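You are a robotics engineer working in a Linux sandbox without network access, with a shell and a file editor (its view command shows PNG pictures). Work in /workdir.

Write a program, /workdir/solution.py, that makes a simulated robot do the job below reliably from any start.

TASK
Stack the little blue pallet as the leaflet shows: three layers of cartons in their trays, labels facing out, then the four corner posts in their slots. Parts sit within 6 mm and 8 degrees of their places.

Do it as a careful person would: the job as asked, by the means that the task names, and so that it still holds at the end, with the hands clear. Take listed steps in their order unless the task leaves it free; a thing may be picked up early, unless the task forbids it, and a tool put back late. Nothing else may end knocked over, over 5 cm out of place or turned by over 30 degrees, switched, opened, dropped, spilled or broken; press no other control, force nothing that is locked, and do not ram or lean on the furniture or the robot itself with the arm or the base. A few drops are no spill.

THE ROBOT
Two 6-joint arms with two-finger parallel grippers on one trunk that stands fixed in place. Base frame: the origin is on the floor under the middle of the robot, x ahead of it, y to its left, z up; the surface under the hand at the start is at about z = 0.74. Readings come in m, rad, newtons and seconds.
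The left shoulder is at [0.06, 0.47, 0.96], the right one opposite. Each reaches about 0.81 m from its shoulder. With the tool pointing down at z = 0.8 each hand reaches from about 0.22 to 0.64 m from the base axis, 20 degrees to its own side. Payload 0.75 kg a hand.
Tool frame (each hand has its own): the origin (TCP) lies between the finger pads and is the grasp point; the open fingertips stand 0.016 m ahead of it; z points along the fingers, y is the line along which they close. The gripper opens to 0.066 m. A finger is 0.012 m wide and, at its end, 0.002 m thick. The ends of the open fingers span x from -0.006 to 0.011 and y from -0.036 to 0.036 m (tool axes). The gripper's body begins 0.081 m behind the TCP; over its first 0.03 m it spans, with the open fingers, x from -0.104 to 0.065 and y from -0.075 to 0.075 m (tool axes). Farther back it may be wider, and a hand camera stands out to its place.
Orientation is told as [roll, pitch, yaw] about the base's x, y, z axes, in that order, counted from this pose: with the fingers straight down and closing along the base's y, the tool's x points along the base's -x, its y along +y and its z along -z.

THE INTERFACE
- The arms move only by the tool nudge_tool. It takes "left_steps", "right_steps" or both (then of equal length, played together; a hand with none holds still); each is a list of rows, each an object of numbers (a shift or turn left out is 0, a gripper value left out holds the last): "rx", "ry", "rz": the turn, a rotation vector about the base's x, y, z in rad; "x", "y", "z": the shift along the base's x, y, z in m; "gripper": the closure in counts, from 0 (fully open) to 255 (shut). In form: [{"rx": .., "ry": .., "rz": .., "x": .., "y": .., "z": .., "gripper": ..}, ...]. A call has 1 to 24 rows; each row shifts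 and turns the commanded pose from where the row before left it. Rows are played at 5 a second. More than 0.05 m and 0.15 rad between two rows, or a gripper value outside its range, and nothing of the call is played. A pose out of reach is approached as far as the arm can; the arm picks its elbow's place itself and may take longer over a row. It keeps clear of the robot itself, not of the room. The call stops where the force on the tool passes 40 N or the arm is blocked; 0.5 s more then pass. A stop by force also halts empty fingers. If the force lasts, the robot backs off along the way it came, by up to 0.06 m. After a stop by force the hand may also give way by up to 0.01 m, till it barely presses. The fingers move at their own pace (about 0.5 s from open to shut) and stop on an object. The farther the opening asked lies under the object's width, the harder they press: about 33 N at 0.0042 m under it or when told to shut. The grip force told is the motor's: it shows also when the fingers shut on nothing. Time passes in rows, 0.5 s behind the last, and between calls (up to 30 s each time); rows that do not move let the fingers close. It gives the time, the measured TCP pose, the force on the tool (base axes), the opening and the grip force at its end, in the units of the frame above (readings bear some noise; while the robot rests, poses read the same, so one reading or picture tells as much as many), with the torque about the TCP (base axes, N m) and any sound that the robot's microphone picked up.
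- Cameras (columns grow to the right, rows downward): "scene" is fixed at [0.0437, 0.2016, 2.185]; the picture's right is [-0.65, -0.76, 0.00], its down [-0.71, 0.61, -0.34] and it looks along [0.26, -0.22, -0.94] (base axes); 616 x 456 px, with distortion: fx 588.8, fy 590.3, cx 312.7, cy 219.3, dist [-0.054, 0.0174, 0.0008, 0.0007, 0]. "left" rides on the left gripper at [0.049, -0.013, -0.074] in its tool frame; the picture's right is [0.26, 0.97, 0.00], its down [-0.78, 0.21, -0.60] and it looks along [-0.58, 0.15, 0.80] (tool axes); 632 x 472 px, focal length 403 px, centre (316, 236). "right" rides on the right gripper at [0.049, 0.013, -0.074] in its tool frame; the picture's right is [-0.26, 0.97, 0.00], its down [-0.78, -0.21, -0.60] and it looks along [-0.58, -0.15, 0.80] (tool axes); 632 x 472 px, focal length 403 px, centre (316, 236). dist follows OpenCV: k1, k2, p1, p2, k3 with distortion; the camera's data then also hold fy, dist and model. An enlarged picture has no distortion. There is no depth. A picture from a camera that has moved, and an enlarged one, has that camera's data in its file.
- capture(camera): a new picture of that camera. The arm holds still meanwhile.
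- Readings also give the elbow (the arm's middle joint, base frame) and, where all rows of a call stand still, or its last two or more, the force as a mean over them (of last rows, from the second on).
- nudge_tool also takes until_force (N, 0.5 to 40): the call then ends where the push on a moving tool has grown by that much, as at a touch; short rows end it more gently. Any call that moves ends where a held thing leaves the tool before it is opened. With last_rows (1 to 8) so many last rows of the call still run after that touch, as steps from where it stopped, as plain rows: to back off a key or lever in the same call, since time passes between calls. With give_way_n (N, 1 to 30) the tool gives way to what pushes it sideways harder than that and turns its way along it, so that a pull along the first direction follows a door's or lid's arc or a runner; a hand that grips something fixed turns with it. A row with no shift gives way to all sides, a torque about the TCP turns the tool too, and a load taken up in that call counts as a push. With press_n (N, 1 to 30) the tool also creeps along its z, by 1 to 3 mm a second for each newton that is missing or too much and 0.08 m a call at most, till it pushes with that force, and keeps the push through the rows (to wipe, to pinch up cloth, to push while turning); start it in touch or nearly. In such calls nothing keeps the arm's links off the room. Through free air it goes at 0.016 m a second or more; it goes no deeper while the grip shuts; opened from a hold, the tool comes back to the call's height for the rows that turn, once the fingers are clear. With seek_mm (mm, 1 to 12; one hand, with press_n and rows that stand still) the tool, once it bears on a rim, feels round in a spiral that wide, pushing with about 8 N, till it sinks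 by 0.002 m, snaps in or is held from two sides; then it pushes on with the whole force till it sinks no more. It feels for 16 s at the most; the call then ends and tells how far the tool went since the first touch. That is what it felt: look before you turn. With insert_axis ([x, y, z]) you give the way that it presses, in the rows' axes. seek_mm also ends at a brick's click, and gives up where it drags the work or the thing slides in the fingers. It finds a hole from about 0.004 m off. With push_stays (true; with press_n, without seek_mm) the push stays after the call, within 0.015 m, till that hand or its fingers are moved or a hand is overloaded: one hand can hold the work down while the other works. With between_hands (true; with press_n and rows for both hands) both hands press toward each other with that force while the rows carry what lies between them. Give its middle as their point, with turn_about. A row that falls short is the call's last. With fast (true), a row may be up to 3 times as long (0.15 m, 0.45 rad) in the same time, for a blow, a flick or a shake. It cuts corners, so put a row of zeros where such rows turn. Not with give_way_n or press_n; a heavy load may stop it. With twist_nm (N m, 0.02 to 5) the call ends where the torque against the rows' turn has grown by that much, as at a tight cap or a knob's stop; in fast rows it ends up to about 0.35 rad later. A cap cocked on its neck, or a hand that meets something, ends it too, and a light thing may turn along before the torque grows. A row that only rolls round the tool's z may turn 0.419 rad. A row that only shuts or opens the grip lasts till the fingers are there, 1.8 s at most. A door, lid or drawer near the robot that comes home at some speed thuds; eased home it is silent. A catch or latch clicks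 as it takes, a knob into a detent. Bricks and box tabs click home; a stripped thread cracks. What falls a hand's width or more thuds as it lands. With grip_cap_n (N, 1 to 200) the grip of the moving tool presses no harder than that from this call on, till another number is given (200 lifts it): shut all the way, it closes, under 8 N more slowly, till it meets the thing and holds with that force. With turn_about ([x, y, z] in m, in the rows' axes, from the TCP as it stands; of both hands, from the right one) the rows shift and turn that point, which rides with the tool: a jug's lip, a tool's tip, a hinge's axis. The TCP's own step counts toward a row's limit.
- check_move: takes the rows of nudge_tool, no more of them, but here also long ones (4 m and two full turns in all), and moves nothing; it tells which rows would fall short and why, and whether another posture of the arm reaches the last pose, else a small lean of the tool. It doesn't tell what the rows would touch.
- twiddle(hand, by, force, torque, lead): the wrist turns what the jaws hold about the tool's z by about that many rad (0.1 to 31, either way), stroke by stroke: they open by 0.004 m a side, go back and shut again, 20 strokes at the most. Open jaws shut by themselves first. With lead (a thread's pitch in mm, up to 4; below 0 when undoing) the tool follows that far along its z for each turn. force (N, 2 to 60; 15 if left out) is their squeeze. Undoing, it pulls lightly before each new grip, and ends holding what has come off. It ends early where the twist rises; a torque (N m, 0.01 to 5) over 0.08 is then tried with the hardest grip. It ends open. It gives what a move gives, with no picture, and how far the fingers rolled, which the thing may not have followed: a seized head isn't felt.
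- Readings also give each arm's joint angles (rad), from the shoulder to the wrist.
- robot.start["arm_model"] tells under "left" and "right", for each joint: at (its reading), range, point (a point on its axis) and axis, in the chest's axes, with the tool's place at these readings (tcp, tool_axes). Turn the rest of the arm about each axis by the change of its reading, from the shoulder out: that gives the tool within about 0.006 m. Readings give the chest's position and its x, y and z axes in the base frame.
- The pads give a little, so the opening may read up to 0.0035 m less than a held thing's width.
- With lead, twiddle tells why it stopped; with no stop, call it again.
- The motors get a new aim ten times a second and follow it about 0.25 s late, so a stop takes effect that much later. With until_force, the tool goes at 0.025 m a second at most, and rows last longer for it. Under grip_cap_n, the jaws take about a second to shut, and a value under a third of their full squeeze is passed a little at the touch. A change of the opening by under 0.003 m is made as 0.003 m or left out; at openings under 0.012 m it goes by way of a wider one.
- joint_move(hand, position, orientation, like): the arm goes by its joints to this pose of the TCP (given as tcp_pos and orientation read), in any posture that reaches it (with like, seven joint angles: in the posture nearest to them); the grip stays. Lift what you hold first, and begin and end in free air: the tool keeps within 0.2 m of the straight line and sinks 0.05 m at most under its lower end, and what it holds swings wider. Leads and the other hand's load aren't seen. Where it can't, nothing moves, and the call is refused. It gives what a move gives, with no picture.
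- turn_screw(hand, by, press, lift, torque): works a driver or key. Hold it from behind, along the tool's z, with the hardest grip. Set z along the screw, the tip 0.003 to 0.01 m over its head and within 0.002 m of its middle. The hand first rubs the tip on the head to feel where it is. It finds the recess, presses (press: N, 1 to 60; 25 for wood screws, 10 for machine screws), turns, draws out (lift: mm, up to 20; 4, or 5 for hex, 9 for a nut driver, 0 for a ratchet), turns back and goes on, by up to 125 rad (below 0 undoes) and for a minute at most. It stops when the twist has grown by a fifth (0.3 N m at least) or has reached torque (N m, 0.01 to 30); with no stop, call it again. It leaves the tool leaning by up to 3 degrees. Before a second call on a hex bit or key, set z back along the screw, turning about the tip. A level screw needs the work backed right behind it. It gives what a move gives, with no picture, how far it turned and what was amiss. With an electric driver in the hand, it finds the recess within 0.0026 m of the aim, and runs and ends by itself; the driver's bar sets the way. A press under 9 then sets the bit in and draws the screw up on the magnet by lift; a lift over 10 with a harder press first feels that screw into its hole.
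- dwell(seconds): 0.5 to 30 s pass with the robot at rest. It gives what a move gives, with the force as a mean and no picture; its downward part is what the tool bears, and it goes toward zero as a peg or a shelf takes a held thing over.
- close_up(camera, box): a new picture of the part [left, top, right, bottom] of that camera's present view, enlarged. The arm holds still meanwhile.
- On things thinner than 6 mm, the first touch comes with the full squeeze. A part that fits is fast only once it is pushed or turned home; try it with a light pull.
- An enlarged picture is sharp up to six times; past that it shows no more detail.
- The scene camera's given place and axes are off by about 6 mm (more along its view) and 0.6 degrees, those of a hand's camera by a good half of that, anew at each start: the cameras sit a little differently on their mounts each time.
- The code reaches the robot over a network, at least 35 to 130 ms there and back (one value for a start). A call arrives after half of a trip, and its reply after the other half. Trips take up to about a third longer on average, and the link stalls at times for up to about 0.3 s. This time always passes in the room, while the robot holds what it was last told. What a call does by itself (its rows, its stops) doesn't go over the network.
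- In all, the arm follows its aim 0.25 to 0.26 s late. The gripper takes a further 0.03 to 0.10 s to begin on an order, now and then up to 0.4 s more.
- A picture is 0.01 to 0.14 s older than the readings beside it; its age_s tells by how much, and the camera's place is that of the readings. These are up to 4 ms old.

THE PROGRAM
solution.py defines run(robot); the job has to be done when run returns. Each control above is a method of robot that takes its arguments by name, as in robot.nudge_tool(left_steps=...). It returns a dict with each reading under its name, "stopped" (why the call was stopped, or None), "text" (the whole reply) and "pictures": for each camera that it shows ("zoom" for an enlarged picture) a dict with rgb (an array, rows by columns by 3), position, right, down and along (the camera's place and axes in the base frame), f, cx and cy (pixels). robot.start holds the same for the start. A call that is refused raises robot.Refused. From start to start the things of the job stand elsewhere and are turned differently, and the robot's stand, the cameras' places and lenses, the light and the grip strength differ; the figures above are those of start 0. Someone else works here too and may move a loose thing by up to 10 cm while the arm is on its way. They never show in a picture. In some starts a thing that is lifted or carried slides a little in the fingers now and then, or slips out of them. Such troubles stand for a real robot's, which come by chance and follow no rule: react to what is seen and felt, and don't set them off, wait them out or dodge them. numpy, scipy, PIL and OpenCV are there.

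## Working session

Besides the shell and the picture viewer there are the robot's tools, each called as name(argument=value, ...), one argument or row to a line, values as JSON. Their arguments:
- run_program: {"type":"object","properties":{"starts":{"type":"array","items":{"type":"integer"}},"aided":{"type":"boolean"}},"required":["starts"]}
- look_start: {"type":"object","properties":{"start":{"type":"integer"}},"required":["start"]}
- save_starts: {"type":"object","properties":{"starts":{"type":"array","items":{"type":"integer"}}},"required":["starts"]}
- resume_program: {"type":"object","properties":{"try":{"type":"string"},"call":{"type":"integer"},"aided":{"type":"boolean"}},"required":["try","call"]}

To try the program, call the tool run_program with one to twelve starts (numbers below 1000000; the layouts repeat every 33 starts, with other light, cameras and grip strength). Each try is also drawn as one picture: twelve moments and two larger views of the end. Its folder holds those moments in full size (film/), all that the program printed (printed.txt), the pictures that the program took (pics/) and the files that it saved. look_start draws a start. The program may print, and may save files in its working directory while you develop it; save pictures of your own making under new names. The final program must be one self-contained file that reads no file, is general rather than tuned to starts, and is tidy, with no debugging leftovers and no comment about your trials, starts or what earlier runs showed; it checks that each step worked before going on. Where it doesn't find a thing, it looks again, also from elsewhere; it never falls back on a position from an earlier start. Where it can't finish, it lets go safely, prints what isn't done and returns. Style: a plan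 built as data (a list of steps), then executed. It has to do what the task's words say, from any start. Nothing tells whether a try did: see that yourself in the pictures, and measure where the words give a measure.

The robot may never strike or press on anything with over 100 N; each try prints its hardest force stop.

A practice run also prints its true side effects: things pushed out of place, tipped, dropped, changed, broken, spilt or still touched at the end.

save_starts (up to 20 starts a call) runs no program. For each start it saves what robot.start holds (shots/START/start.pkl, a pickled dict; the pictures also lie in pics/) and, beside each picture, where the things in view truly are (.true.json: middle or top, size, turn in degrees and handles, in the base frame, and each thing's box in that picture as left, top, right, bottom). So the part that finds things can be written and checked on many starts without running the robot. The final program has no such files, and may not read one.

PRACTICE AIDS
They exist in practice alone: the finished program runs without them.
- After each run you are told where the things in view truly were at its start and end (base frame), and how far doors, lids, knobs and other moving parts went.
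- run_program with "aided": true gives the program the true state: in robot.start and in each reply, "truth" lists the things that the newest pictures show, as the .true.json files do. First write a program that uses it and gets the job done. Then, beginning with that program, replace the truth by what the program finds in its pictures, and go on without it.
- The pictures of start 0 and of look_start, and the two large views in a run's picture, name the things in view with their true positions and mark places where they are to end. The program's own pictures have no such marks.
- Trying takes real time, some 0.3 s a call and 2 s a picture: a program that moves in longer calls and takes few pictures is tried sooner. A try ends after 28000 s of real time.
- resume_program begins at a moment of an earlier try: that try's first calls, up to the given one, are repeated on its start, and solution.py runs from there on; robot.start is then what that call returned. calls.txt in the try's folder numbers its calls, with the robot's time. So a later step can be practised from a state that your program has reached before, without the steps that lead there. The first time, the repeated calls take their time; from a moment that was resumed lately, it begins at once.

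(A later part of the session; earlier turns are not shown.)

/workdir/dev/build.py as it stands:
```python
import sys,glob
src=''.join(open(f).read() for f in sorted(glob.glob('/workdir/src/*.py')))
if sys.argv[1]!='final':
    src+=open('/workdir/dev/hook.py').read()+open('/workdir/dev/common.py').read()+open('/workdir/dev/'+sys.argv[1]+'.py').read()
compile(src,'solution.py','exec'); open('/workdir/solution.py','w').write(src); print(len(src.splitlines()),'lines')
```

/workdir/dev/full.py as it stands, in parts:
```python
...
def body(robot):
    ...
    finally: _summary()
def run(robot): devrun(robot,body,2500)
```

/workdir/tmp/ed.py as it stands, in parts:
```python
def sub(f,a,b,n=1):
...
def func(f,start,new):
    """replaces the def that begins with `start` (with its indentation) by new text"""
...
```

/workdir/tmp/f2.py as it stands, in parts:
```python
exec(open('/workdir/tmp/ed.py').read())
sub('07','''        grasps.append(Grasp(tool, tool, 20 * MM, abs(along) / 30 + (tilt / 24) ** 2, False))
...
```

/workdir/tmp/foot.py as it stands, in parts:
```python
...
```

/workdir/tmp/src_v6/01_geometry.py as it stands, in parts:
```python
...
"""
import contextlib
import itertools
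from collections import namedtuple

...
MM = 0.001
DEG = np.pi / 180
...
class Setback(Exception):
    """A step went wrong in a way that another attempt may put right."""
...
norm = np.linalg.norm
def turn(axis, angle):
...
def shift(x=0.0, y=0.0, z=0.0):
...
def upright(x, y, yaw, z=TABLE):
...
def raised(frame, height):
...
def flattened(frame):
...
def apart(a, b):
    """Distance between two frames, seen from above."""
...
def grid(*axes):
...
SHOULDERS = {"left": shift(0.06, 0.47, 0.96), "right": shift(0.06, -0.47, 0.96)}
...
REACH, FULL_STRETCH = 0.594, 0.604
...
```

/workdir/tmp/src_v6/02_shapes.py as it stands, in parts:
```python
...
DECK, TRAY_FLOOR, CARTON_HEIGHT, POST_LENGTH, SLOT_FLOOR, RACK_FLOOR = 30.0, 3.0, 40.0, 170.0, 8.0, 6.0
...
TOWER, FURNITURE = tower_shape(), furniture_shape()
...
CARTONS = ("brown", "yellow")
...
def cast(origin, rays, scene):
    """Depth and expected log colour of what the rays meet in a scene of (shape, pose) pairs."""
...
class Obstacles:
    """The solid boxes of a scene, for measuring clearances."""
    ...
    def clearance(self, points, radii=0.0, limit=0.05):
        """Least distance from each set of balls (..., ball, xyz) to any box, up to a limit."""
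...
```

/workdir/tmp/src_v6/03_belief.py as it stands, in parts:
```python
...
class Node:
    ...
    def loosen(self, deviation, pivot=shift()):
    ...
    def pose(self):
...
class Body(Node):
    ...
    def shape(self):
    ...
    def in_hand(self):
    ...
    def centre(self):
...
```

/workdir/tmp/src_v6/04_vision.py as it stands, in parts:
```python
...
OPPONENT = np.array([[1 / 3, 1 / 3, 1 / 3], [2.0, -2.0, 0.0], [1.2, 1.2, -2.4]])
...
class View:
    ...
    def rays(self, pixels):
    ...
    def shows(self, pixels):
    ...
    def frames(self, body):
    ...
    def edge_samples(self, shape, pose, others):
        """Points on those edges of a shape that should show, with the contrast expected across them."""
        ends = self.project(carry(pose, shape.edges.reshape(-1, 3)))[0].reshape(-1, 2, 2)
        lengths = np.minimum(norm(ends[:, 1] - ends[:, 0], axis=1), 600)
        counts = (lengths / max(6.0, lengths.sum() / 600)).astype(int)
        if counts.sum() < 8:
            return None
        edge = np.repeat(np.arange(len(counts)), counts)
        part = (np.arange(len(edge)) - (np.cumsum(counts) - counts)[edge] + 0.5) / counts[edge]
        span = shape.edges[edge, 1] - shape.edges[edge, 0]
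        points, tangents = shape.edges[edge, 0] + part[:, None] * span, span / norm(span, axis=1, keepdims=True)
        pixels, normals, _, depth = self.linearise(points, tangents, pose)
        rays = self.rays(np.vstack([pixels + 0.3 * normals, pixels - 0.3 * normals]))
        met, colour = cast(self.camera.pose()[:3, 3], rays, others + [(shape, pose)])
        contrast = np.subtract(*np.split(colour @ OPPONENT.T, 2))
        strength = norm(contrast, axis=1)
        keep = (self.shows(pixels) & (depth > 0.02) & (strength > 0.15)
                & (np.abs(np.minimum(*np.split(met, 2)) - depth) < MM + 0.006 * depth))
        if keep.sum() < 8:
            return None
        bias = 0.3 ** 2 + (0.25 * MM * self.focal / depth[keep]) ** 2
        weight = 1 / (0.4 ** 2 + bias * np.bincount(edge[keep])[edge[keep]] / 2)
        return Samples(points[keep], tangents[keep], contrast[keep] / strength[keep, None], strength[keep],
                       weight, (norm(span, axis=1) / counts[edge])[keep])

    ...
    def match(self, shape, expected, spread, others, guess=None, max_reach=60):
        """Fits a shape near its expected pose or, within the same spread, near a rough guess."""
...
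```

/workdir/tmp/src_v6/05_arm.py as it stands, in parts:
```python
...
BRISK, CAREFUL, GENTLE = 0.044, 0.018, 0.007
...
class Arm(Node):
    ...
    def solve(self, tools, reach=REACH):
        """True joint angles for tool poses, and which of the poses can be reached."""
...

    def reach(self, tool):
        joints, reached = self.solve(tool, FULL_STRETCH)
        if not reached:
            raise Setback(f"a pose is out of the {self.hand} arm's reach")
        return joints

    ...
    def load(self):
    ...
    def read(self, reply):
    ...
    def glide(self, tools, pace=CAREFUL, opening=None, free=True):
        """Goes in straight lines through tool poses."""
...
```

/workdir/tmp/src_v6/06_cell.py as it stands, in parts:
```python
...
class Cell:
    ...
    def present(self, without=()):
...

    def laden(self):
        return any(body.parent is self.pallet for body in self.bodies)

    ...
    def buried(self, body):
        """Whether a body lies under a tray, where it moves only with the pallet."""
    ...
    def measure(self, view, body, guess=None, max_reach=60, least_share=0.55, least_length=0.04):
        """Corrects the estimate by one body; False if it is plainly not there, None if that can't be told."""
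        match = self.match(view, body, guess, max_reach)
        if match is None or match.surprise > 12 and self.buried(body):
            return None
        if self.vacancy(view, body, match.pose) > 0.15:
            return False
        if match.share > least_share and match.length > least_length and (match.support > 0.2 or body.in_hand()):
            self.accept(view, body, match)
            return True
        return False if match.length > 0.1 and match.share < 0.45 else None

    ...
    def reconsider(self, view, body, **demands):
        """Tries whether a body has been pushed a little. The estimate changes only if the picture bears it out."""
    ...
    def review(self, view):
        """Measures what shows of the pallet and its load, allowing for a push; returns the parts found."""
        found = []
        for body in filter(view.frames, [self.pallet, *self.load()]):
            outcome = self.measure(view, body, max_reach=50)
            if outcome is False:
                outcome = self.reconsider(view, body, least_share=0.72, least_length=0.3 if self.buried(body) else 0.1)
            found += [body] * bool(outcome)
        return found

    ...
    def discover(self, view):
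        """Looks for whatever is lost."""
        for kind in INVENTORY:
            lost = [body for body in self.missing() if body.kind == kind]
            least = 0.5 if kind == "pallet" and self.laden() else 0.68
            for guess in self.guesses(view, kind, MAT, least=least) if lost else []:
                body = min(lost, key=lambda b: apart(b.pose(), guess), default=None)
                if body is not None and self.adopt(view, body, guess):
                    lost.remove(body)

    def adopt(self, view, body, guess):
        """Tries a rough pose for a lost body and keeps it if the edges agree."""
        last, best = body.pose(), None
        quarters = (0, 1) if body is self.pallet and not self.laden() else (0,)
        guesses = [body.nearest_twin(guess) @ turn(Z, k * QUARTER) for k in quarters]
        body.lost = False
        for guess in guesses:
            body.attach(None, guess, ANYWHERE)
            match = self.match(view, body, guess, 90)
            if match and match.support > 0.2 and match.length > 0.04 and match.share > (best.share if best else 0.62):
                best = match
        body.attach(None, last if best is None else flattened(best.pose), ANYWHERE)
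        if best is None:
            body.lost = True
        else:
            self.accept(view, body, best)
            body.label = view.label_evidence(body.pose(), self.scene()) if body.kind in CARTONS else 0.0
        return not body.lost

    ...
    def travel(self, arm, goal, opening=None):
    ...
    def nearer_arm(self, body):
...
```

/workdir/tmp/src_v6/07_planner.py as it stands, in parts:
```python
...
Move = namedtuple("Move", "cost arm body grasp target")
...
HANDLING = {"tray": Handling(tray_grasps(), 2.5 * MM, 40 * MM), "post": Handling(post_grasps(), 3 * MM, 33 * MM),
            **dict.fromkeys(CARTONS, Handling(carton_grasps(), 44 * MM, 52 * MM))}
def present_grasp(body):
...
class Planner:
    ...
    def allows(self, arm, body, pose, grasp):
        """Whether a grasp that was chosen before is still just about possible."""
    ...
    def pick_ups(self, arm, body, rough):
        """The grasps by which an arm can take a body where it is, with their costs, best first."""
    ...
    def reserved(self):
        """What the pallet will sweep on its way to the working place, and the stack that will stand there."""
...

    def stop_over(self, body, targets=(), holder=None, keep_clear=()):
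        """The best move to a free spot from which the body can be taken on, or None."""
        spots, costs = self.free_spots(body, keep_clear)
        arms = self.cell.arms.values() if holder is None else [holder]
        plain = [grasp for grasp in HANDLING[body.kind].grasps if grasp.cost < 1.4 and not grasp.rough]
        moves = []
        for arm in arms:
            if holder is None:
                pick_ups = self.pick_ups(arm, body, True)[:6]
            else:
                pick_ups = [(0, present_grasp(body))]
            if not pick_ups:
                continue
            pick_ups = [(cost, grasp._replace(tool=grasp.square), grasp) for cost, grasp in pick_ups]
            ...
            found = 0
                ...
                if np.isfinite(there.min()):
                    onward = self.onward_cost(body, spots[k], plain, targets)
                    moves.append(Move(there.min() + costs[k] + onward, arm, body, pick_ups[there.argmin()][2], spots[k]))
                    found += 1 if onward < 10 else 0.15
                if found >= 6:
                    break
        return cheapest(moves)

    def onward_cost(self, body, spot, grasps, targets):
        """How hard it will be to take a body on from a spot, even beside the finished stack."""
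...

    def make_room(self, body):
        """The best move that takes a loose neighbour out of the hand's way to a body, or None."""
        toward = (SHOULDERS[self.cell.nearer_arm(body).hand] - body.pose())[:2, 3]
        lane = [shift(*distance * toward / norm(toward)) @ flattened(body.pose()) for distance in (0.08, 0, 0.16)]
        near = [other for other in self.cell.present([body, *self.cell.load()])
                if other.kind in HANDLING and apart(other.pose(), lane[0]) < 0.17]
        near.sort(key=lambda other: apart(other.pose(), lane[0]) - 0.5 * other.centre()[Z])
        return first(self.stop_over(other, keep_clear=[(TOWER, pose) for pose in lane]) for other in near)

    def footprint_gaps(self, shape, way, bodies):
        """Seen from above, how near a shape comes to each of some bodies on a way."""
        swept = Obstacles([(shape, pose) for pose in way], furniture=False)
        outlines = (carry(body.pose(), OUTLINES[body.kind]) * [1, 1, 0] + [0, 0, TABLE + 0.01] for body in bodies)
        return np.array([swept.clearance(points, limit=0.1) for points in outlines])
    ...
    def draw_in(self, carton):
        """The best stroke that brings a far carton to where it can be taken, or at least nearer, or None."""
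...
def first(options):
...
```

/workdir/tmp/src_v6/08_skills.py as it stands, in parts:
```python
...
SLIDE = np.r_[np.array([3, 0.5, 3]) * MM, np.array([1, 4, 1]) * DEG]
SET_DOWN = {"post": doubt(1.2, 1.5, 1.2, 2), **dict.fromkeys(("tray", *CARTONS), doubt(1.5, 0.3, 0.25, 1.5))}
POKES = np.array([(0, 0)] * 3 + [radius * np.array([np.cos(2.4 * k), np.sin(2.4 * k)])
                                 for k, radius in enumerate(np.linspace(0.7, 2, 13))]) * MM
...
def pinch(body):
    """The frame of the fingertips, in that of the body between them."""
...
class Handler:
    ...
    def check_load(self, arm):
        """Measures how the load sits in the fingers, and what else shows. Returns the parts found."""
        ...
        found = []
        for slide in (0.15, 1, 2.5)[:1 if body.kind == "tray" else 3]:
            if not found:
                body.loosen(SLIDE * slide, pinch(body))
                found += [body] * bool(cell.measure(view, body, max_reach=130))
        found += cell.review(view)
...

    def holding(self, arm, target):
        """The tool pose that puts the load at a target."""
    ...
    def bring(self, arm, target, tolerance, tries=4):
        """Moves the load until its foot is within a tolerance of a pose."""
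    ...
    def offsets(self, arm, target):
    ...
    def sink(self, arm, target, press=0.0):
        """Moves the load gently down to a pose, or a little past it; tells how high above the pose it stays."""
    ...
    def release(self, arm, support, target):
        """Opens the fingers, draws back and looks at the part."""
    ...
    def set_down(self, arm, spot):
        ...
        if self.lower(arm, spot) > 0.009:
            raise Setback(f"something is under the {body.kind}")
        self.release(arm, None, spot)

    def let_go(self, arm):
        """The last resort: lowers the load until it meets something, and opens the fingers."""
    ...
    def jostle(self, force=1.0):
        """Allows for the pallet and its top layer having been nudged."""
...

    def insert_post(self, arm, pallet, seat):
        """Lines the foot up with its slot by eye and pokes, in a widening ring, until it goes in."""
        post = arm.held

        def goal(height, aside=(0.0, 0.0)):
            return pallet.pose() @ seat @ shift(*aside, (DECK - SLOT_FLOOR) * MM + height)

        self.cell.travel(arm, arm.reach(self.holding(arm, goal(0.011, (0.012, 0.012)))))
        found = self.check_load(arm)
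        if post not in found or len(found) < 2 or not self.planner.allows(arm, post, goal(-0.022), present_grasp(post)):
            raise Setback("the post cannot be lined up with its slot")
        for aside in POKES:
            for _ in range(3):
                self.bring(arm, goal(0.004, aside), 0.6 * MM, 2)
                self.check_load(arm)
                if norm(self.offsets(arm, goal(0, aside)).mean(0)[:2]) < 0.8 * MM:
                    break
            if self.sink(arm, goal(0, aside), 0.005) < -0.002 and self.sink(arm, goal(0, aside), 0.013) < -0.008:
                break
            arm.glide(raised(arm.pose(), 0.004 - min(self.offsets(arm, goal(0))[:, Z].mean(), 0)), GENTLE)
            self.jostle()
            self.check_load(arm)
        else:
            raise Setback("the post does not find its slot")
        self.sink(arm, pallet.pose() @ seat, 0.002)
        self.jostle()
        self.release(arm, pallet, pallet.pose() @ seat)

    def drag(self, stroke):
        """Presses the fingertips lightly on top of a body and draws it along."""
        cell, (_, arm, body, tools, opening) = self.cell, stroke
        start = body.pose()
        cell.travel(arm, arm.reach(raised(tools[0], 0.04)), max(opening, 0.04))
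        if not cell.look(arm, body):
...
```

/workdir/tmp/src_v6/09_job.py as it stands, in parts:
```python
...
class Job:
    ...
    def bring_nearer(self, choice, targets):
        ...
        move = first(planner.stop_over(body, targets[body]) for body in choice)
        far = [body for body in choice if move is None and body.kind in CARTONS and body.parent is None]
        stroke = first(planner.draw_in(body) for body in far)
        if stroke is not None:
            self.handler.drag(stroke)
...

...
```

```bash
cd /workdir && cat > tmp/e1.py <<'EOF'
exec(open('/workdir/tmp/ed.py').read())
sub('04','''        rays = self.rays(np.vstack([pixels + 0.3 * normals, pixels - 0.3 * normals]))
        met, colour = cast(self.camera.pose()[:3, 3], rays, others + [(shape, pose)])
        contrast = np.subtract(*np.split(colour @ OPPONENT.T, 2))
        strength = norm(contrast, axis=1)
        keep = (self.shows(pixels) & (depth > 0.02) & (strength > 0.15)
                & (np.abs(np.minimum(*np.split(met, 2)) - depth) < MM + 0.006 * depth))
''','''        rays = self.rays(np.vstack([pixels + aside * normals for aside in (0.3, -0.3, 0.03, -0.03)]))
        met, colour = cast(self.camera.pose()[:3, 3], rays, others + [(shape, pose)])
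        contrast = np.subtract(*np.split(colour @ OPPONENT.T, 4)[:2])
        strength = norm(contrast, axis=1)
        keep = (self.shows(pixels) & (depth > 0.02) & (strength > 0.15)
                & (np.abs(np.minimum(*np.split(met, 4)[2:]) - depth) < MM + 0.006 * depth))
''')
func('05','    def reach(','''
    def reach(self, *tools):
        """True joint angles for the first of some tool poses that is within reach."""
        joints, reached = self.solve(np.array(tools), FULL_STRETCH)
        if not reached.any():
            raise Setback(f"a pose is out of the {self.hand} arm's reach")
        return joints[reached.argmax()]
''')
sub('06','''            if outcome is False:
                outcome = self.reconsider(view, body, least_share=0.72, least_length=0.3 if self.buried(body) else 0.1)
''','''            if outcome is False and (body is self.pallet or not self.bears(body) and not self.buried(body)):
                outcome = self.reconsider(view, body, least_share=0.72, least_length=0.1)
''')
func('06','    def laden(','''
    def bears(self, body):
        return any(other.parent is body for other in self.bodies)
''')
sub('06','kind == "pallet" and self.laden()','kind == "pallet" and self.bears(self.pallet)')
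sub('06','body is self.pallet and not self.laden()','body is self.pallet and not self.bears(body)')
sub('06','''        if match.share > least_share and match.length > least_length and (match.support > 0.2 or body.in_hand()):''',
'''        pinned = match.support > 0.2 or body.in_hand() and body.kind != "post"
        if match.share > least_share and match.length > least_length and pinned:''')
# planner
sub('07','''    def stop_over(self, body, targets=(), holder=None, keep_clear=()):
        """The best move to a free spot from which the body can be taken on, or None."""
''','''    def stop_over(self, body, targets=(), holder=None, keep_clear=()):
        """The best move to a free spot, or None. With targets, the spot must be a better start for them."""
''')
sub('07','''        plain = [grasp for grasp in HANDLING[body.kind].grasps if grasp.cost < 1.4 and not grasp.rough]
        moves = []
''','''        limit = max(10, self.onward_cost(body, body.pose(), targets) - 0.5) if len(targets) else np.inf
        moves = []
''')
sub('07','''                    onward = self.onward_cost(body, spots[k], plain, targets)
                    moves.append(Move(there.min() + costs[k] + onward, arm, body, pick_ups[there.argmin()][2], spots[k]))
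                    found += 1 if onward < 10 else 0.15
''','''                    onward = self.onward_cost(body, spots[k], targets)
                    cost = there.min() + costs[k] + onward if onward < limit else np.inf
                    moves.append(Move(cost, arm, body, pick_ups[there.argmin()][2], spots[k]))
                    found += 1 if onward < 10 else 0.15 if onward < limit else 0
''')
func('07','    def onward_cost(','''
    def onward_cost(self, body, spot, targets):
        """How hard it will be to take a body on from a spot: under 10 if the building arm can do it alone."""
        tower, grasps = self.reserved()[-1:], [grasp for grasp in HANDLING[body.kind].grasps if not grasp.rough]
        own = [grasp.cost for grasp in grasps]
        costs = self.costs(self.builder, body, spot, grasps, tower, -0.005) + own
        if len(targets) and np.isfinite(costs.min()):
            costs = costs + np.min([self.costs(self.builder, body, target, grasps) for target in targets], 0)
        if np.isfinite(costs.min()):
            return min(costs.min(), 9)
        return 10 + min((self.costs(self.cell.arms["left"], body, spot, grasps, tower, -0.005) + own).min(), 10)

    def within_grasp(self, body):
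        return any(self.pick_ups(arm, body, True) for arm in self.cell.arms.values())

    def meeting_place(self):
        """The place clear of the stack and the fixtures that both hands reach best."""
        spots = upright(*grid(np.arange(0.33, 0.6, 0.02), np.arange(-0.3, 0.3, 0.02), (0,)).T)
        fixtures = [(body.shape, body.pose()) for body in (self.cell.rack, self.cell.leaflet)]
        room = Obstacles(self.reserved() + fixtures, furniture=False).clearance(spots[:, None, :3, 3], limit=0.09)
        return spots[np.argmin(np.maximum(*(apart(spots, shoulder) for shoulder in SHOULDERS.values())) - 5 * room)]
''')
func('07','    def make_room(','''
    def make_room(self, body):
        """The best move that clears the hand's way to a body or, if that is free, a place to hand it over; or None."""
        if self.within_grasp(body):
            lane = [self.meeting_place()]
        else:
            toward = (SHOULDERS[self.cell.nearer_arm(body).hand] - body.pose())[:2, 3]
            lane = [shift(*distance * toward / norm(toward)) @ flattened(body.pose()) for distance in (0.08, 0, 0.16)]
        near = [other for other in self.cell.present([body, *self.cell.load()])
                if other.kind in HANDLING and apart(other.pose(), lane[0]) < 0.17]
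        near.sort(key=lambda other: apart(other.pose(), lane[0]) - 0.5 * other.centre()[Z])
        return first(self.stop_over(other, keep_clear=[(TOWER, pose) for pose in lane]) for other in near)
''')
sub('09','''        far = [body for body in choice if move is None and body.kind in CARTONS and body.parent is None]
        stroke = first(planner.draw_in(body) for body in far)
''','''        loose = [body for body in choice if move is None and body.kind in CARTONS and body.parent is None]
        stroke = first(planner.draw_in(body) for body in loose if not planner.within_grasp(body))
''')
# skills
sub('08','''SET_DOWN = {''','''FLEX = np.r_[np.array([0.45, 0.08, 0.45]) * MM, np.array([0.45, 0.6, 0.15]) * DEG]
SPLAY = turn(Y, 1.2 * DEG) @ turn(X, -1.2 * DEG)
SET_DOWN = {''')
sub('08','''        for slide in (0.15, 1, 2.5)[:1 if body.kind == "tray" else 3]:
            if not found:
                body.loosen(SLIDE * slide, pinch(body))
''','''        for slide in (FLEX, SLIDE, 2.5 * SLIDE)[:1 if body.kind == "tray" else 3]:
            if not found:
                body.loosen(slide, pinch(body))
''')
sub('08','''            raise Setback(f"something is under the {body.kind}")
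''','''            raise Setback(f"something is under the {body.kind}")
        if body.kind == "post":
            self.sink(arm, spot, 0.004)
''')
func('08','    def insert_post(','''
    def insert_post(self, arm, pallet, seat):
        """Pokes in a widening ring until the foot goes into its slot. The top leans away from the trays meanwhile."""
        post = arm.held

        def goal(height, aside=(0.0, 0.0)):
            return pallet.pose() @ seat @ shift(*aside, (DECK - SLOT_FLOOR) * MM + height) @ SPLAY

        for pokes in np.array_split(POKES, 3):
            self.cell.travel(arm, arm.reach(*(self.holding(arm, goal(0.011, (out, out))) for out in (0.012, 0.008, 0.004))))
            found = self.check_load(arm)
            if post not in found or len(found) < 2 or not self.planner.allows(arm, post, goal(-0.022), present_grasp(post)):
                raise Setback("the post cannot be lined up with its slot")
            if any(self.poke(arm, functools.partial(goal, aside=aside)) for aside in pokes):
                self.sink(arm, pallet.pose() @ seat, 0.002)
                self.jostle()
                return self.release(arm, pallet, pallet.pose() @ seat)
        raise Setback("the post does not find its slot")

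    def poke(self, arm, goal):
        """Lines a post's foot up by eye and tries whether it goes in; lifts it again if not."""
        for _ in range(3):
            self.bring(arm, goal(0.004), 0.6 * MM, 2)
            self.check_load(arm)
            if norm(self.offsets(arm, goal(0)).mean(0)[:2]) < 0.8 * MM:
                break
        if self.sink(arm, goal(0), 0.005) < -0.002 and self.sink(arm, goal(0), 0.013) < -0.008:
            return True
        arm.glide(raised(arm.pose(), 0.004 - min(self.offsets(arm, goal(0))[:, Z].mean(), 0)), GENTLE)
        self.jostle()
        self.check_load(arm)
        return False
''')
sub('01','import contextlib\nimport itertools','import contextlib\nimport functools\nimport itertools')
EOF
python tmp/e1.py && python tmp/foot.py 025_start1284 21 "(210,211)" && python tmp/ov.py 025_start1284 21 "(210,211,212,214,217,220)"
```

```text
view 210 eye [ 14.42  -3.46 251.61]
   [-22.  -3. 999.] 3 off 4.5 top 0.88 str 1.91 w 1.50
   [-22. 999. 170.] 2 off 0.5 top 0.35 str 1.81 w 1.12
   [ -3. 999. 170.] 3 off 1.0 top 0.83 str 3.35 w 1.11
   [ -1.5   0.  999. ] 9 off 1.0 top 0.40 str 1.91 w 3.76
   [ -1.5 999.  170. ] 1 off -1.5 top 0.01 str 0.45 w 0.96
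   [  0.   -1.5 999. ] 1 off -1.0 top 0.29 str 1.91 w 3.30
   [  0. 999.   0.] 4 off 0.0 top 0.40 str 1.91 w 5.77
   [  0. 999. 170.] 4 off 1.0 top 0.24 str 0.45 w 1.11
   [999.  -3. 170.] 15 off -2.5 top 0.09 str 0.45 w 1.19
   [999.   -1.5 170. ] 1 off -1.0 top 0.04 str 0.45 w 0.97
   [999.   0. 170.] 16 off -4.5 top 0.49 str 1.81 w 1.16
view 211 eye [ 14.42  -2.37 251.8 ]
   [-22. 999. 170.] 2 off 0.0 top 0.83 str 3.35 w 1.13
   [ -3. 999. 170.] 3 off 0.5 top 0.35 str 1.63 w 1.12
   [ -1.5   0.  999. ] 9 off 0.5 top 0.80 str 3.39 w 3.77
   [ -1.5 999.  170. ] 1 off -3.5 top 0.12 str 0.45 w 0.97
   [  0.   -1.5 999. ] 1 off -2.0 top 0.65 str 3.39 w 3.30
   [  0. 999.   0.] 4 off -0.5 top 0.74 str 3.39 w 5.78
   [  0. 999. 170.] 4 off 1.0 top 0.24 str 0.45 w 1.12
   [999.  -3. 170.] 15 off -1.0 top 0.39 str 1.63 w 1.20
   [999.   -1.5 170. ] 1 off 3.0 top 0.05 str 0.45 w 0.97
   [999.   0. 170.] 16 off -1.0 top 0.98 str 3.35 w 1.17
```

View /workdir/tmp/a.png

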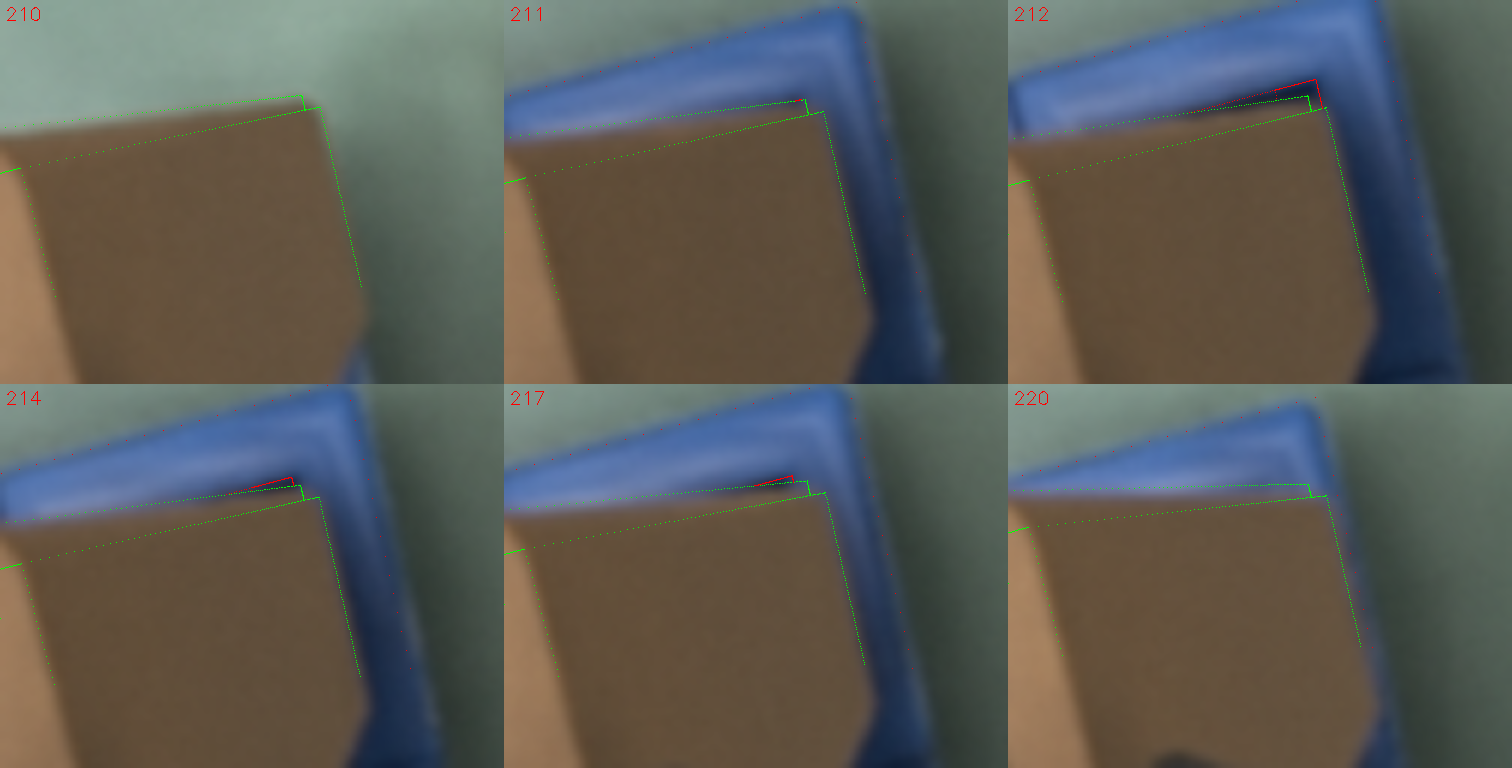

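```bash
cd /workdir
(timeout 500 python dev/sim.py "[1340%33,990%33]" > tmp/sa.txt 2>&1 &) ; timeout 500 python dev/sim.py "[1180%33,1284%33]" > tmp/sb.txt 2>&1; sleep 20; cat tmp/sa.txt tmp/sb.txt
```

```text
20 lost0 r0.491 ~rb10 ~rb11 ~rb16 > ~lb17 ~lt3 ~ry9 ~lt5 ~lb14 ~lb15 ~lb13 ~lb12 n 31 t162
25 lost0 r0.477 ~rb10 ~rb11 ~rb17 > ~rb14R ~lt3 ~ry6R ~ry7R ~lt5 ~lb16 ~lb13 ~lb12 n 31 t114
30 lost0 r0.480 ~ry9 ~rb10R ~rb11 > > ~lb17 ~lb16R ~lt3 ~ry8R ~lt5 ~lb14 ~lb15 ~lb12 ~lb13 n 33 t93
```

```bash
cd /workdir && cat > tmp/e2.py <<'EOF'
exec(open('/workdir/tmp/ed.py').read())
func('07','    def onward_cost(','''
    def outlook(self, body, targets):
        """A function that tells how hard it is to take a body on from a spot: under 10 if the builder can do it."""
        tower, grasps = self.reserved()[-1:], [grasp for grasp in HANDLING[body.kind].grasps if not grasp.rough]
        own = np.array([grasp.cost for grasp in grasps])
        arrival = own + np.min([self.costs(self.builder, body, target, grasps) for target in targets] or [0], 0)

        def least(arm, spot, extra):
            order = [k for k in np.argsort(extra)[:60] if np.isfinite(extra[k])] or [0]
            return (self.costs(arm, body, spot, [grasps[k] for k in order], tower, -0.005) + extra[order]).min()

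        def onward(spot):
            alone = least(self.builder, spot, arrival)
            return min(alone, 9) if np.isfinite(alone) else 10 + min(least(self.cell.arms["left"], spot, own), 10)

        return onward
''')
sub('07','''        limit = max(10, self.onward_cost(body, body.pose(), targets) - 0.5) if len(targets) else np.inf
''','''        outlook = self.outlook(body, targets)
        limit = max(10, outlook(body.pose()) - 0.5) if len(targets) else np.inf
''')
sub('07','onward = self.onward_cost(body, spots[k], targets)','onward = outlook(spots[k])')
EOF
python tmp/e2.py; cat tmp/sa.txt; (timeout 500 python dev/sim.py "[1340%33,990%33]" > tmp/sa.txt 2>&1 &) ; timeout 500 python -m cProfile -s cumtime dev/sim.py "[1180%33]" 2>&1 | head -40
```

```text
20 lost0 r0.491 ~rb10 ~rb11 ~rb16 > ~lb17 ~lt3 ~ry9 ~lt5 ~lb14 ~lb15 ~lb13 ~lb12 n 31 t162
25 lost0 r0.477 ~rb10 ~rb11 ~rb17 > ~rb14R ~lt3 ~ry6R ~ry7R ~lt5 ~lb16 ~lb13 ~lb12 n 31 t60
         5394334 function calls (5267009 primitive calls) in 62.808 seconds

   Ordered by: cumulative time

   ncalls  tottime  percall  cumtime  percall filename:lineno(function)
    388/1    0.006    0.000   62.811   62.811 {built-in method builtins.exec}
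        1    0.000    0.000   62.811   62.811 sim.py:1(<module>)
        1    0.002    0.002   60.419   60.419 sim.py:40(simulate)
    15742   13.332    0.001   47.911    0.003 02_shapes.py:167(clearance)
  443/350    0.000    0.000   44.409    0.127 {built-in method builtins.next}
    29/28    0.000    0.000   44.406    1.586 07_planner.py:296(first)
    49/47    0.000    0.000   44.406    0.945 07_planner.py:297(<genexpr>)
       13    0.052    0.004   44.279    3.406 07_planner.py:141(stop_over)
       19    0.001    0.000   35.641    1.876 09_job.py:103(fill)
     1627    0.211    0.000   35.471    0.022 07_planner.py:75(costs)
   343206   35.423    0.000   35.423    0.000 {method 'reduce' of 'numpy.ufunc' objects}
   142487    0.093    0.000   33.297    0.000 {method 'max' of 'numpy.ndarray' objects}
   142487    0.056    0.000   33.204    0.000 _methods.py:41(_amax)
        8    0.000    0.000   31.346    3.918 09_job.py:128(bring_nearer)
       17    0.000    0.000   28.856    1.697 09_job.py:131(<genexpr>)
      484    0.005    0.000   19.789    0.041 07_planner.py:181(onward)
      900    0.091    0.000   19.783    0.022 07_planner.py:177(least)
        1    0.001    0.001   16.335   16.335 09_job.py:67(fetch_pallet)
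       11    0.000    0.000   15.557    1.414 09_job.py:61(set_aside)
       12    0.000    0.000   15.551    1.296 07_planner.py:300(first_move)
        6    0.000    0.000   13.065    2.177 09_job.py:75(<genexpr>)
       13    0.003    0.000   12.232    0.941 07_planner.py:127(free_spots)
        1    0.004    0.004    8.432    8.432 sim.py:4(true_cell)
        4    0.274    0.068    8.394    2.099 04_vision.py:218(detect)
      144    0.102    0.001    7.857    0.055 04_vision.py:208(probe_scores)
      103    0.040    0.000    7.176    0.070 07_planner.py:108(pick_ups)
       13    0.006    0.000    4.031    0.310 07_planner.py:171(outlook)
       76    0.002    0.000    3.647    0.048 07_planner.py:114(direct)
    22634    3.459    0.000    3.515    0.000 01_geometry.py:76(carry)
        1    0.012    0.012    3.212    3.212 07_planner.py:223(choose_way)
      377    0.019    0.000    2.842    0.008 07_planner.py:215(blockers)
      878    0.029    0.000    2.819    0.003 07_planner.py:209(footprint_gaps)
     1131    0.002    0.000    2.804    0.002 07_planner.py:218(<genexpr>)
      641    1.079    0.002    2.600    0.004 04_vision.py:28(project)
```

```bash
cd /workdir && cat > tmp/e3.py <<'EOF'
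exec(open('/workdir/tmp/ed.py').read())
func('02','    def clearance(','''
    def clearance(self, points, radii=0.0, limit=0.05):
        """Least distance from each set of balls (..., ball, xyz) to any box, up to a limit."""
        columns, radii = points.reshape(-1, 3).T.copy(), np.broadcast_to(radii, points.shape[:-1]).ravel()
        least = np.full(len(radii), limit)
        extents = (np.abs(self.frames[:, :3, :3]) @ self.halves[..., None]) + limit + radii.max(initial=0)
        for frame, half, extent in zip(self.frames, self.halves, extents):
            near = np.nonzero(np.abs(columns[X] - frame[X, 3]) < extent[X])[0]
            for axis in (Y, Z):
                near = near[np.abs(columns[axis, near] - frame[axis, 3]) < extent[axis]]
            if len(near):
                beyond = np.abs(frame[:3, :3].T @ (columns[:, near] - frame[:3, 3:])) - half[:, None]
                distance = norm(np.maximum(beyond, 0), axis=0) + np.minimum(beyond.max(0), 0)
                least[near] = np.minimum(least[near], distance - radii[near])
        return least.reshape(points.shape[:-1]).min(-1)
''')
EOF
python tmp/e3.py; cat tmp/sa.txt; timeout 500 python -m cProfile -s tottime dev/sim.py "[1180%33]" 2>&1 | head -14
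```

```text
0 lost0 r0.489 ~rb10 ~rb15 > ~lt3 DRAG-r-yellow6(142mm,side0.9,tilt35) ~rb16R STUCK tray 3: no hand can take the part n 17 t111
25 lost0 r0.477 ~rb10 ~rb11 ~rb17 > ~rb14R ~lt3 ~ry6R ~ry7R ~lt5 ~lb16 ~lb13 ~lb12 n 31 t12
         5577350 function calls (5450026 primitive calls) in 13.208 seconds

   Ordered by: internal time

   ncalls  tottime  percall  cumtime  percall filename:lineno(function)
    15742    3.560    0.000    4.641    0.000 02_shapes.py:167(clearance)
    22634    1.892    0.000    1.923    0.000 01_geometry.py:76(carry)
   155258    1.123    0.000    1.123    0.000 {method 'reduce' of 'numpy.ufunc' objects}
      641    0.558    0.001    1.365    0.002 04_vision.py:28(project)
     4080    0.542    0.000    0.929    0.000 02_shapes.py:159(__init__)
     5866    0.448    0.000    0.448    0.000 _methods.py:98(_clip)
     1282    0.401    0.000    0.892    0.001 04_vision.py:35(lookup)
   108679    0.338    0.000    0.338    0.000 {method 'nonzero' of 'numpy.ndarray' objects}
```

```bash
cd /workdir && pkill -f dev/sim.py; sleep 1; (timeout 550 python dev/sim.py "range(0,33,2)" > tmp/sa.txt 2>&1 &) ; timeout 550 python dev/sim.py "range(1,33,2)" > tmp/sb.txt 2>&1; sleep 25; cat tmp/sa.txt tmp/sb.txt | sort -n
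```

```text
0 lost0 r0.489 ~rb10 ~rb15 > ~rb16R STUCK tray 2: no hand can take the part n 10 t11
1 lost0 r0.476 ~rb11 ~rb16 > ~lt5 ~lb14 ~rb14 ~lt3 ~lt5 ~lb15 ~lb12 ~lb13 n 30 t14
2 lost0 r0.466 ~rb10 ~rb11 > > ~lt3 ~ry6 ~lt5 ~lb16 ~lb15 ~lb12 ~lb13 ~rp21R n 31 t7
3 lost0 r0.468 ~rb10 ~rb11 ~rb15 > > ~lb17 ~rb16 ~lt3 ~ry6R ~lt5 ~lb14 ~lb13 ~lb12 n 32 t12
4 lost0 r0.503 ~ry8 ~rb16 ~rb17R > ~lb10R ~rb10 STUCK tray 2: no hand can take the part n 12 t12
5 lost0 r0.504 ~ry8 ~rb11 > ~rb16R ~lb14 ~rb14R STUCK tray 2: no hand can take the part n 12 t13
6 lost0 r0.476 ~rb10 ~rb11 ~rb15 > > ~lb17 ~lt3 ~ry9R ~rp18R ~rp21R ~rp19 ~ry8R ~lt5 ~lb16 ~lb14 ~lb13 ~lb12 n 36 t9
7 lost0 r0.489 ~rb11 > ~lb17 ~lb16 ~lb15 ~rb15R STUCK tray 2: no hand can take the part n 12 t13
8 lost0 r0.477 ~rb11 ~rb16 > > ~lb15 ~lb14 ~lt3 ~lt5 ~rb10R ~lb17 ~lb13 ~lb12 n 31 t8
9 lost0 r0.465 ~rb10 ~rb11 > ~lb17 ~lt3 ~lt5 ~lb14 ~lb15 ~lb13 ~lb12 n 29 t7
10 lost0 r0.465 ~rt4 ~ry9 ~rb10 ~rb11 > ~lb15 ~lt3 ~lt5 ~lb17 ~lb14 ~lb12 ~lb13 n 31 t8
11 lost0 r0.491 ~ry8 ~rb11 > ~lb16 ~rb10R ~rb15 STUCK tray 2: no hand can take the part n 12 t11
12 lost0 r0.476 ~rb11 ~rb16 > ~lb17 ~lt5 STUCK tray 2: no hand can take the part n 11 t9
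13 lost0 r0.501 ~ry9 ~rb10 ~rb11 ~rb16 ~rb17 > > ~lb15 ~lb15 ~lb15 ~lb15 ~lb15 ~lb15 ~lb15 ~lb15 ~lb15 ~lb15 ~lb15 ~lb15 ~lb15 ~lb15 ~lb15 ~lb15 ~lb15 ~lb15 ~lb15 ~lb15 STUCK tray 2: no tray stays in its place n 33 t46
14 lost0 r0.477 ~ry9 ~rb10 > > ~lb17 ~lb14 ~lt3 ~ry8R ~lt5 ~lb15 ~lb12 ~lb13 n 31 t8
15 lost0 r0.476 ~rt4 ~rb10 ~rb11 ~rb16 > ~lb14 ~rb14 ~lt3 ~lt5 ~lb15 ~lb13 ~lb12 ~rp19R ~rp18R ~rp20R ~rp21R n 35 t11
16 lost0 r0.476 ~rb10 ~rb11 ~rb15 > > ~lb16 ~lt3 ~lt5 ~lb17 ~lb14 ~lb13 ~lb12 n 31 t8
17 lost0 r0.479 ~rt4 ~ry9 ~rb10 ~rb11 ~rb16 > ~lb12 ~lt3 ~ry6R ~lt5 ~lb17 ~lb15 ~lb14 ~lb13 ~rp21R n 34 t12
18 lost0 r0.479 ~rt4 ~ry7 ~ry9 ~rb10 ~rb11 ~rb17 > ~lb16 ~lt3 ~ry6R ~lt5 ~lb14 ~lb15 ~lb13 ~lb12 n 34 t11
19 lost0 r0.476 ~ry6 ~rb10 ~rb14 > ~lt3 ~lb15 ~rb15R ~lt5 ~lb11 ~lb12 ~rp18R ~rp21R n 31 t10
20 lost0 r0.491 ~rb10 ~rb11 ~rb16 > ~lb17 ~lb14 ~rb14 STUCK tray 2: no hand can take the part n 13 t13
21 lost0 r0.466 ~rt4 ~ry6 ~rb11 > ~lb17 ~lb10R ~lt3 ~lt5 ~lb16 ~lb14 ~lb12 ~lb13 n 31 t8
22 lost0 r0.465 ~rb11 ~rb17 > ~ry6 ~lt5 ~lb15 ~lb16 ~lb12 n 27 t7
23 lost0 r0.500 ~rt4 ~ry8 ~rb10 ~rb11 ~rb16 > ~lb17 STUCK tray 2: no hand can take the part n 13 t9
24 lost0 r0.489 ~rb10 ~rb11 ~rb16 > ~lt5 ~lb15 ~lb14 ~lb14 ~lb14 ~lb14 ~lb14 ~lb14 ~lb14 ~lb14 ~lb14 ~lb14 ~lb14 ~lb14 ~lb14 ~lb14 ~lb14 ~lb14 ~lb14 ~lb14 STUCK tray 2: no tray stays in its place n 30 t50
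25 lost0 r0.477 ~rb10 ~rb11 ~rb17 > ~rb14R ~lt3 ~ry6R ~ry7R ~lt5 ~lb16 ~lb13 ~lb12 n 31 t10
26 lost0 r0.497 ~rt4 ~rb10 ~rb11 > ~lb16 ~lt3 ~ry8 ~lt5 ~lb14 ~lb15 ~lb12 ~lb13 n 31 t8
27 lost0 r0.468 ~rt4 ~ry8 ~rb10 > ~lt3 ~lt5 ~lb16 ~lb17 ~lb12 ~lb13 n 29 t7
28 lost0 r0.477 ~rb15 > ~rb16R ~lt3 ~ry6R ~lt5 ~lb14 ~lb17 ~lb12 ~rp21R n 29 t10
29 lost0 r0.476 ~ry6 ~rb10 ~rb14 ~rb17 > > ~rb16R ~lt3 ~ry9 ~lt5 ~lb15 ~lb11 ~lb12 ~rp18R ~rp21R n 34 t10
30 lost0 r0.480 ~ry9 ~rb10R ~rb11 > > ~lb17 ~lb16R ~lt3 ~ry8R ~lt5 ~lb14 ~lb15 ~lb12 ~lb13 n 33 t12
31 lost0 r0.467 ~rt4 ~ry6 ~rb10 ~rb13 > ~lb17 ~lb16 ~lt3 ~lt5 ~lb15 ~lb14R ~lb12 ~lb11 ~rp18R n 33 t9
32 lost0 r0.466 ~ry9 ~rb11 > ~lb16 ~lb17 ~lt3 ~lt5 ~lb14 ~lb15 ~lb12 ~lb13 n 30 t7
```

```bash
cd /workdir && cat > tmp/e4.py <<'EOF'
exec(open('/workdir/tmp/ed.py').read())
func('07','    def outlook(','''
    def outlook(self, body, targets):
        """A function that tells how hard it is to take a body on from a spot: under 10 if the builder can do it.

        Without targets the body is wanted later, when the stack may have grown."""
        grasps = [grasp for grasp in HANDLING[body.kind].grasps if not grasp.rough]
        own, tower = np.array([grasp.cost for grasp in grasps]), [] if targets else self.reserved()[-1:]
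        arrival = own + np.min([self.costs(self.builder, body, target, grasps) for target in targets] or [0], 0)

        def onward(spot):
            alone = (self.costs(self.builder, body, spot, grasps, tower, -0.005) + arrival).min()
            if np.isfinite(alone):
                return min(alone, 9)
            return 10 + min((self.costs(self.cell.arms["left"], body, spot, grasps, tower, -0.005) + own).min(), 10)

        return onward
''')
sub('07','if len(targets) else np.inf','if targets else np.inf')
EOF
python tmp/e4.py; cat > dev/simall.sh <<'EOF'
#!/bin/bash
cd /workdir; timeout 550 python dev/sim.py "range(0,33,2)" > tmp/sa.txt 2>&1 &
timeout 550 python dev/sim.py "range(1,33,2)" > tmp/sb.txt 2>&1; wait; cat tmp/sa.txt tmp/sb.txt | sort -n
EOF
chmod +x dev/simall.sh; dev/simall.sh
```

```text
0 lost0 r0.489 ~rb10 ~rb15 > ~lt3 DRAG-r-yellow6(142mm,side0.9,tilt35) ~lt5 ~lb16 ~lb14 ~lb13 ~lb12 ~rp18R ~rp21R n 31 t9
1 lost0 r0.476 ~rb11 ~rb16 > ~lt3 ~lt5 ~lb14 ~lb15 ~lb12 ~lb13 n 28 t8
2 lost0 r0.466 ~rb10 ~rb11 > > ~lt3 ~ry6 ~lt5 ~lb16 ~lb15 ~lb12 ~lb13 ~rp21R n 31 t7
3 lost0 r0.468 ~rb10 ~rb11 ~rb15 > > ~lb17 ~lt3 ~ry6R ~lt5 ~lb16 ~lb14 ~lb13 ~lb12 n 32 t9
4 lost0 r0.503 ~ry8 ~rb16 ~lb17 > ~lb10R ~lt3 ~ry6R ~lt5 ~lb14 ~lb13 ~lb12 ~lb15 n 31 t12
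5 lost0 r0.504 ~ry8 ~rb11 > ~lb16 ~lt3 ~lt5 ~lb14 ~lb15 ~lb13 ~lb12 ~rp21R n 30 t11
6 lost0 r0.476 ~rb10 ~rb11 ~rb15 > > ~lb17 ~lt3 ~ry9R ~rp18R ~rp21R ~rp19 ~ry8R ~lt5 ~lb16 ~lb14 ~lb13 ~lb12 n 36 t10
7 lost0 r0.489 ~rb11 > ~lb17 ~lb16 ~lt3 ~lt5 ~lb15 ~lb14 ~lb13 ~lb12 ~rp21R n 30 t9
8 lost0 r0.477 ~rb11 ~rb16 > > ~lb15 ~lb14 ~lt3 ~lt5 ~rb10R ~lb17 ~lb13 ~lb12 n 31 t9
9 lost0 r0.465 ~rb10 ~rb11 > ~lb17 ~lt3 ~lt5 ~lb14 ~lb15 ~lb13 ~lb12 n 29 t8
10 lost0 r0.465 ~rt4 ~ry9 ~rb10 ~rb11 > ~lb15 ~lt3 ~lt5 ~lb17 ~lb14 ~lb12 ~lb13 n 31 t10
11 lost0 r0.491 ~ry8 ~rb11 > ~lb16 ~rb10R ~lt3 ~ry9R ~lt5 ~lb15 ~lb14 ~lb13 ~lb12 n 31 t11
12 lost0 r0.476 ~rb11 ~rb16 > ~lb17 ~lt3 ~lt5 ~lb14 ~lb15 ~lb13 ~lb12 ~rp18R ~rp21R n 31 t9
13 lost0 r0.501 ~ry9 ~rb10 ~rb11 ~rb16 ~rb17 > > ~lt3 ~lt5 ~lb15 ~lb14 ~lb12 ~lb13 ~rp18R ~rp21R n 34 t12
14 lost0 r0.477 ~ry9 ~rb10 > > ~lb17 ~lb14 ~lt3 ~ry8R ~lt5 ~lb15 ~lb12 ~lb13 n 31 t9
15 lost0 r0.476 ~rt4 ~rb10 ~rb11 ~rb16 > ~lt3 ~lt5 ~lb14 ~lb15 ~lb13 ~lb12 ~rp19R ~rp18R ~rp20R ~rp21R n 34 t8
16 lost0 r0.476 ~rb10 ~rb11 ~rb15 > > ~lb16 ~lt3 ~lt5 ~lb17 ~lb14 ~lb13 ~lb12 n 31 t9
17 lost0 r0.479 ~rt4 ~ry9 ~rb10 ~rb11 ~rb16 > ~lb12 ~lt3 ~ry6R ~lt5 ~lb17 ~lb15 ~lb14 ~lb13 ~rp21R n 34 t12
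18 lost0 r0.479 ~rt4 ~ry7 ~ry9 ~rb10 ~rb11 ~rb17 > ~lb16 ~lt3 ~ry6R ~lt5 ~lb14 ~lb15 ~lb13 ~lb12 n 34 t10
19 lost0 r0.476 ~ry6 ~rb10 ~rb14 > ~lt3 ~lt5 ~lb15 ~lb11 ~lb12 ~rp18R ~rp21R n 30 t9
20 lost0 r0.491 ~rb10 ~rb11 ~rb16 > ~lb17 ~lt3 ~ry9 ~lt5 ~lb14 ~lb15 ~lb13 ~lb12 n 31 t13
21 lost0 r0.466 ~rt4 ~ry6 ~rb11 > ~lb17 ~lb10R ~lt3 ~lt5 ~lb16 ~lb14 ~lb12 ~lb13 n 31 t11
22 lost0 r0.465 ~rb11 ~rb17 > ~ry6 ~lt5 ~lb15 ~lb16 ~lb12 n 27 t10
23 lost0 r0.500 ~rt4 ~ry8 ~rb10 ~rb11 ~rb16 > ~lb17 ~lt3 ~lt5 ~lb14 ~lb15 ~lb12 ~lb13 n 32 t13
24 lost0 r0.489 ~rb10 ~rb11 ~rb16 > ~lt3 ~lt5 ~lb14 ~lb15 ~lb13 ~lb12 n 29 t9
25 lost0 r0.477 ~rb10 ~rb11 ~rb17 > ~lt3 ~ry6R ~ry7R ~lt5 ~lb14 ~lb16 ~lb13 ~lb12 n 31 t10
26 lost0 r0.497 ~rt4 ~rb10 ~rb11 > ~lb16 ~lt3 ~ry8 ~lt5 ~lb14 ~lb15 ~lb12 ~lb13 n 31 t10
27 lost0 r0.468 ~rt4 ~ry8 ~rb10 > ~lt3 ~lt5 ~lb16 ~lb17 ~lb12 ~lb13 n 29 t8
28 lost0 r0.477 ~rb15 > ~lt3 ~ry6R ~lb16 ~rb16R ~lt5 ~lb14 ~lb17 ~lb12 ~rp21R n 30 t14
29 lost0 r0.476 ~ry6 ~rb10 ~rb14 ~rb17 > > ~lt3 ~ry9 ~lt5 ~lb16 ~lb15 ~lb11 ~lb12 ~rp18R ~rp21R n 34 t9
30 lost0 r0.480 ~ry9 ~rb10R ~rb11 > > ~lb17 ~lb16R ~lt3 ~ry8R ~lt5 ~lb14 ~lb15 ~lb12 ~lb13 n 33 t11
31 lost0 r0.467 ~rt4 ~ry6 ~rb10 ~rb13 > ~lb17 ~lb16 ~lt3 ~lt5 ~lb15 ~lb14R ~lb12 ~lb11 ~rp18R n 33 t11
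32 lost0 r0.466 ~ry9 ~rb11 > ~lb16 ~lb17 ~lt3 ~lt5 ~lb14 ~lb15 ~lb12 ~lb13 n 30 t8
```

```bash
cd /workdir && cp -r src tmp/src_v7 && sed -i 's/devrun(robot,body,2500)/devrun(robot,body,2900)/' dev/full.py && python dev/build.py full
```

```text
2224 lines
```

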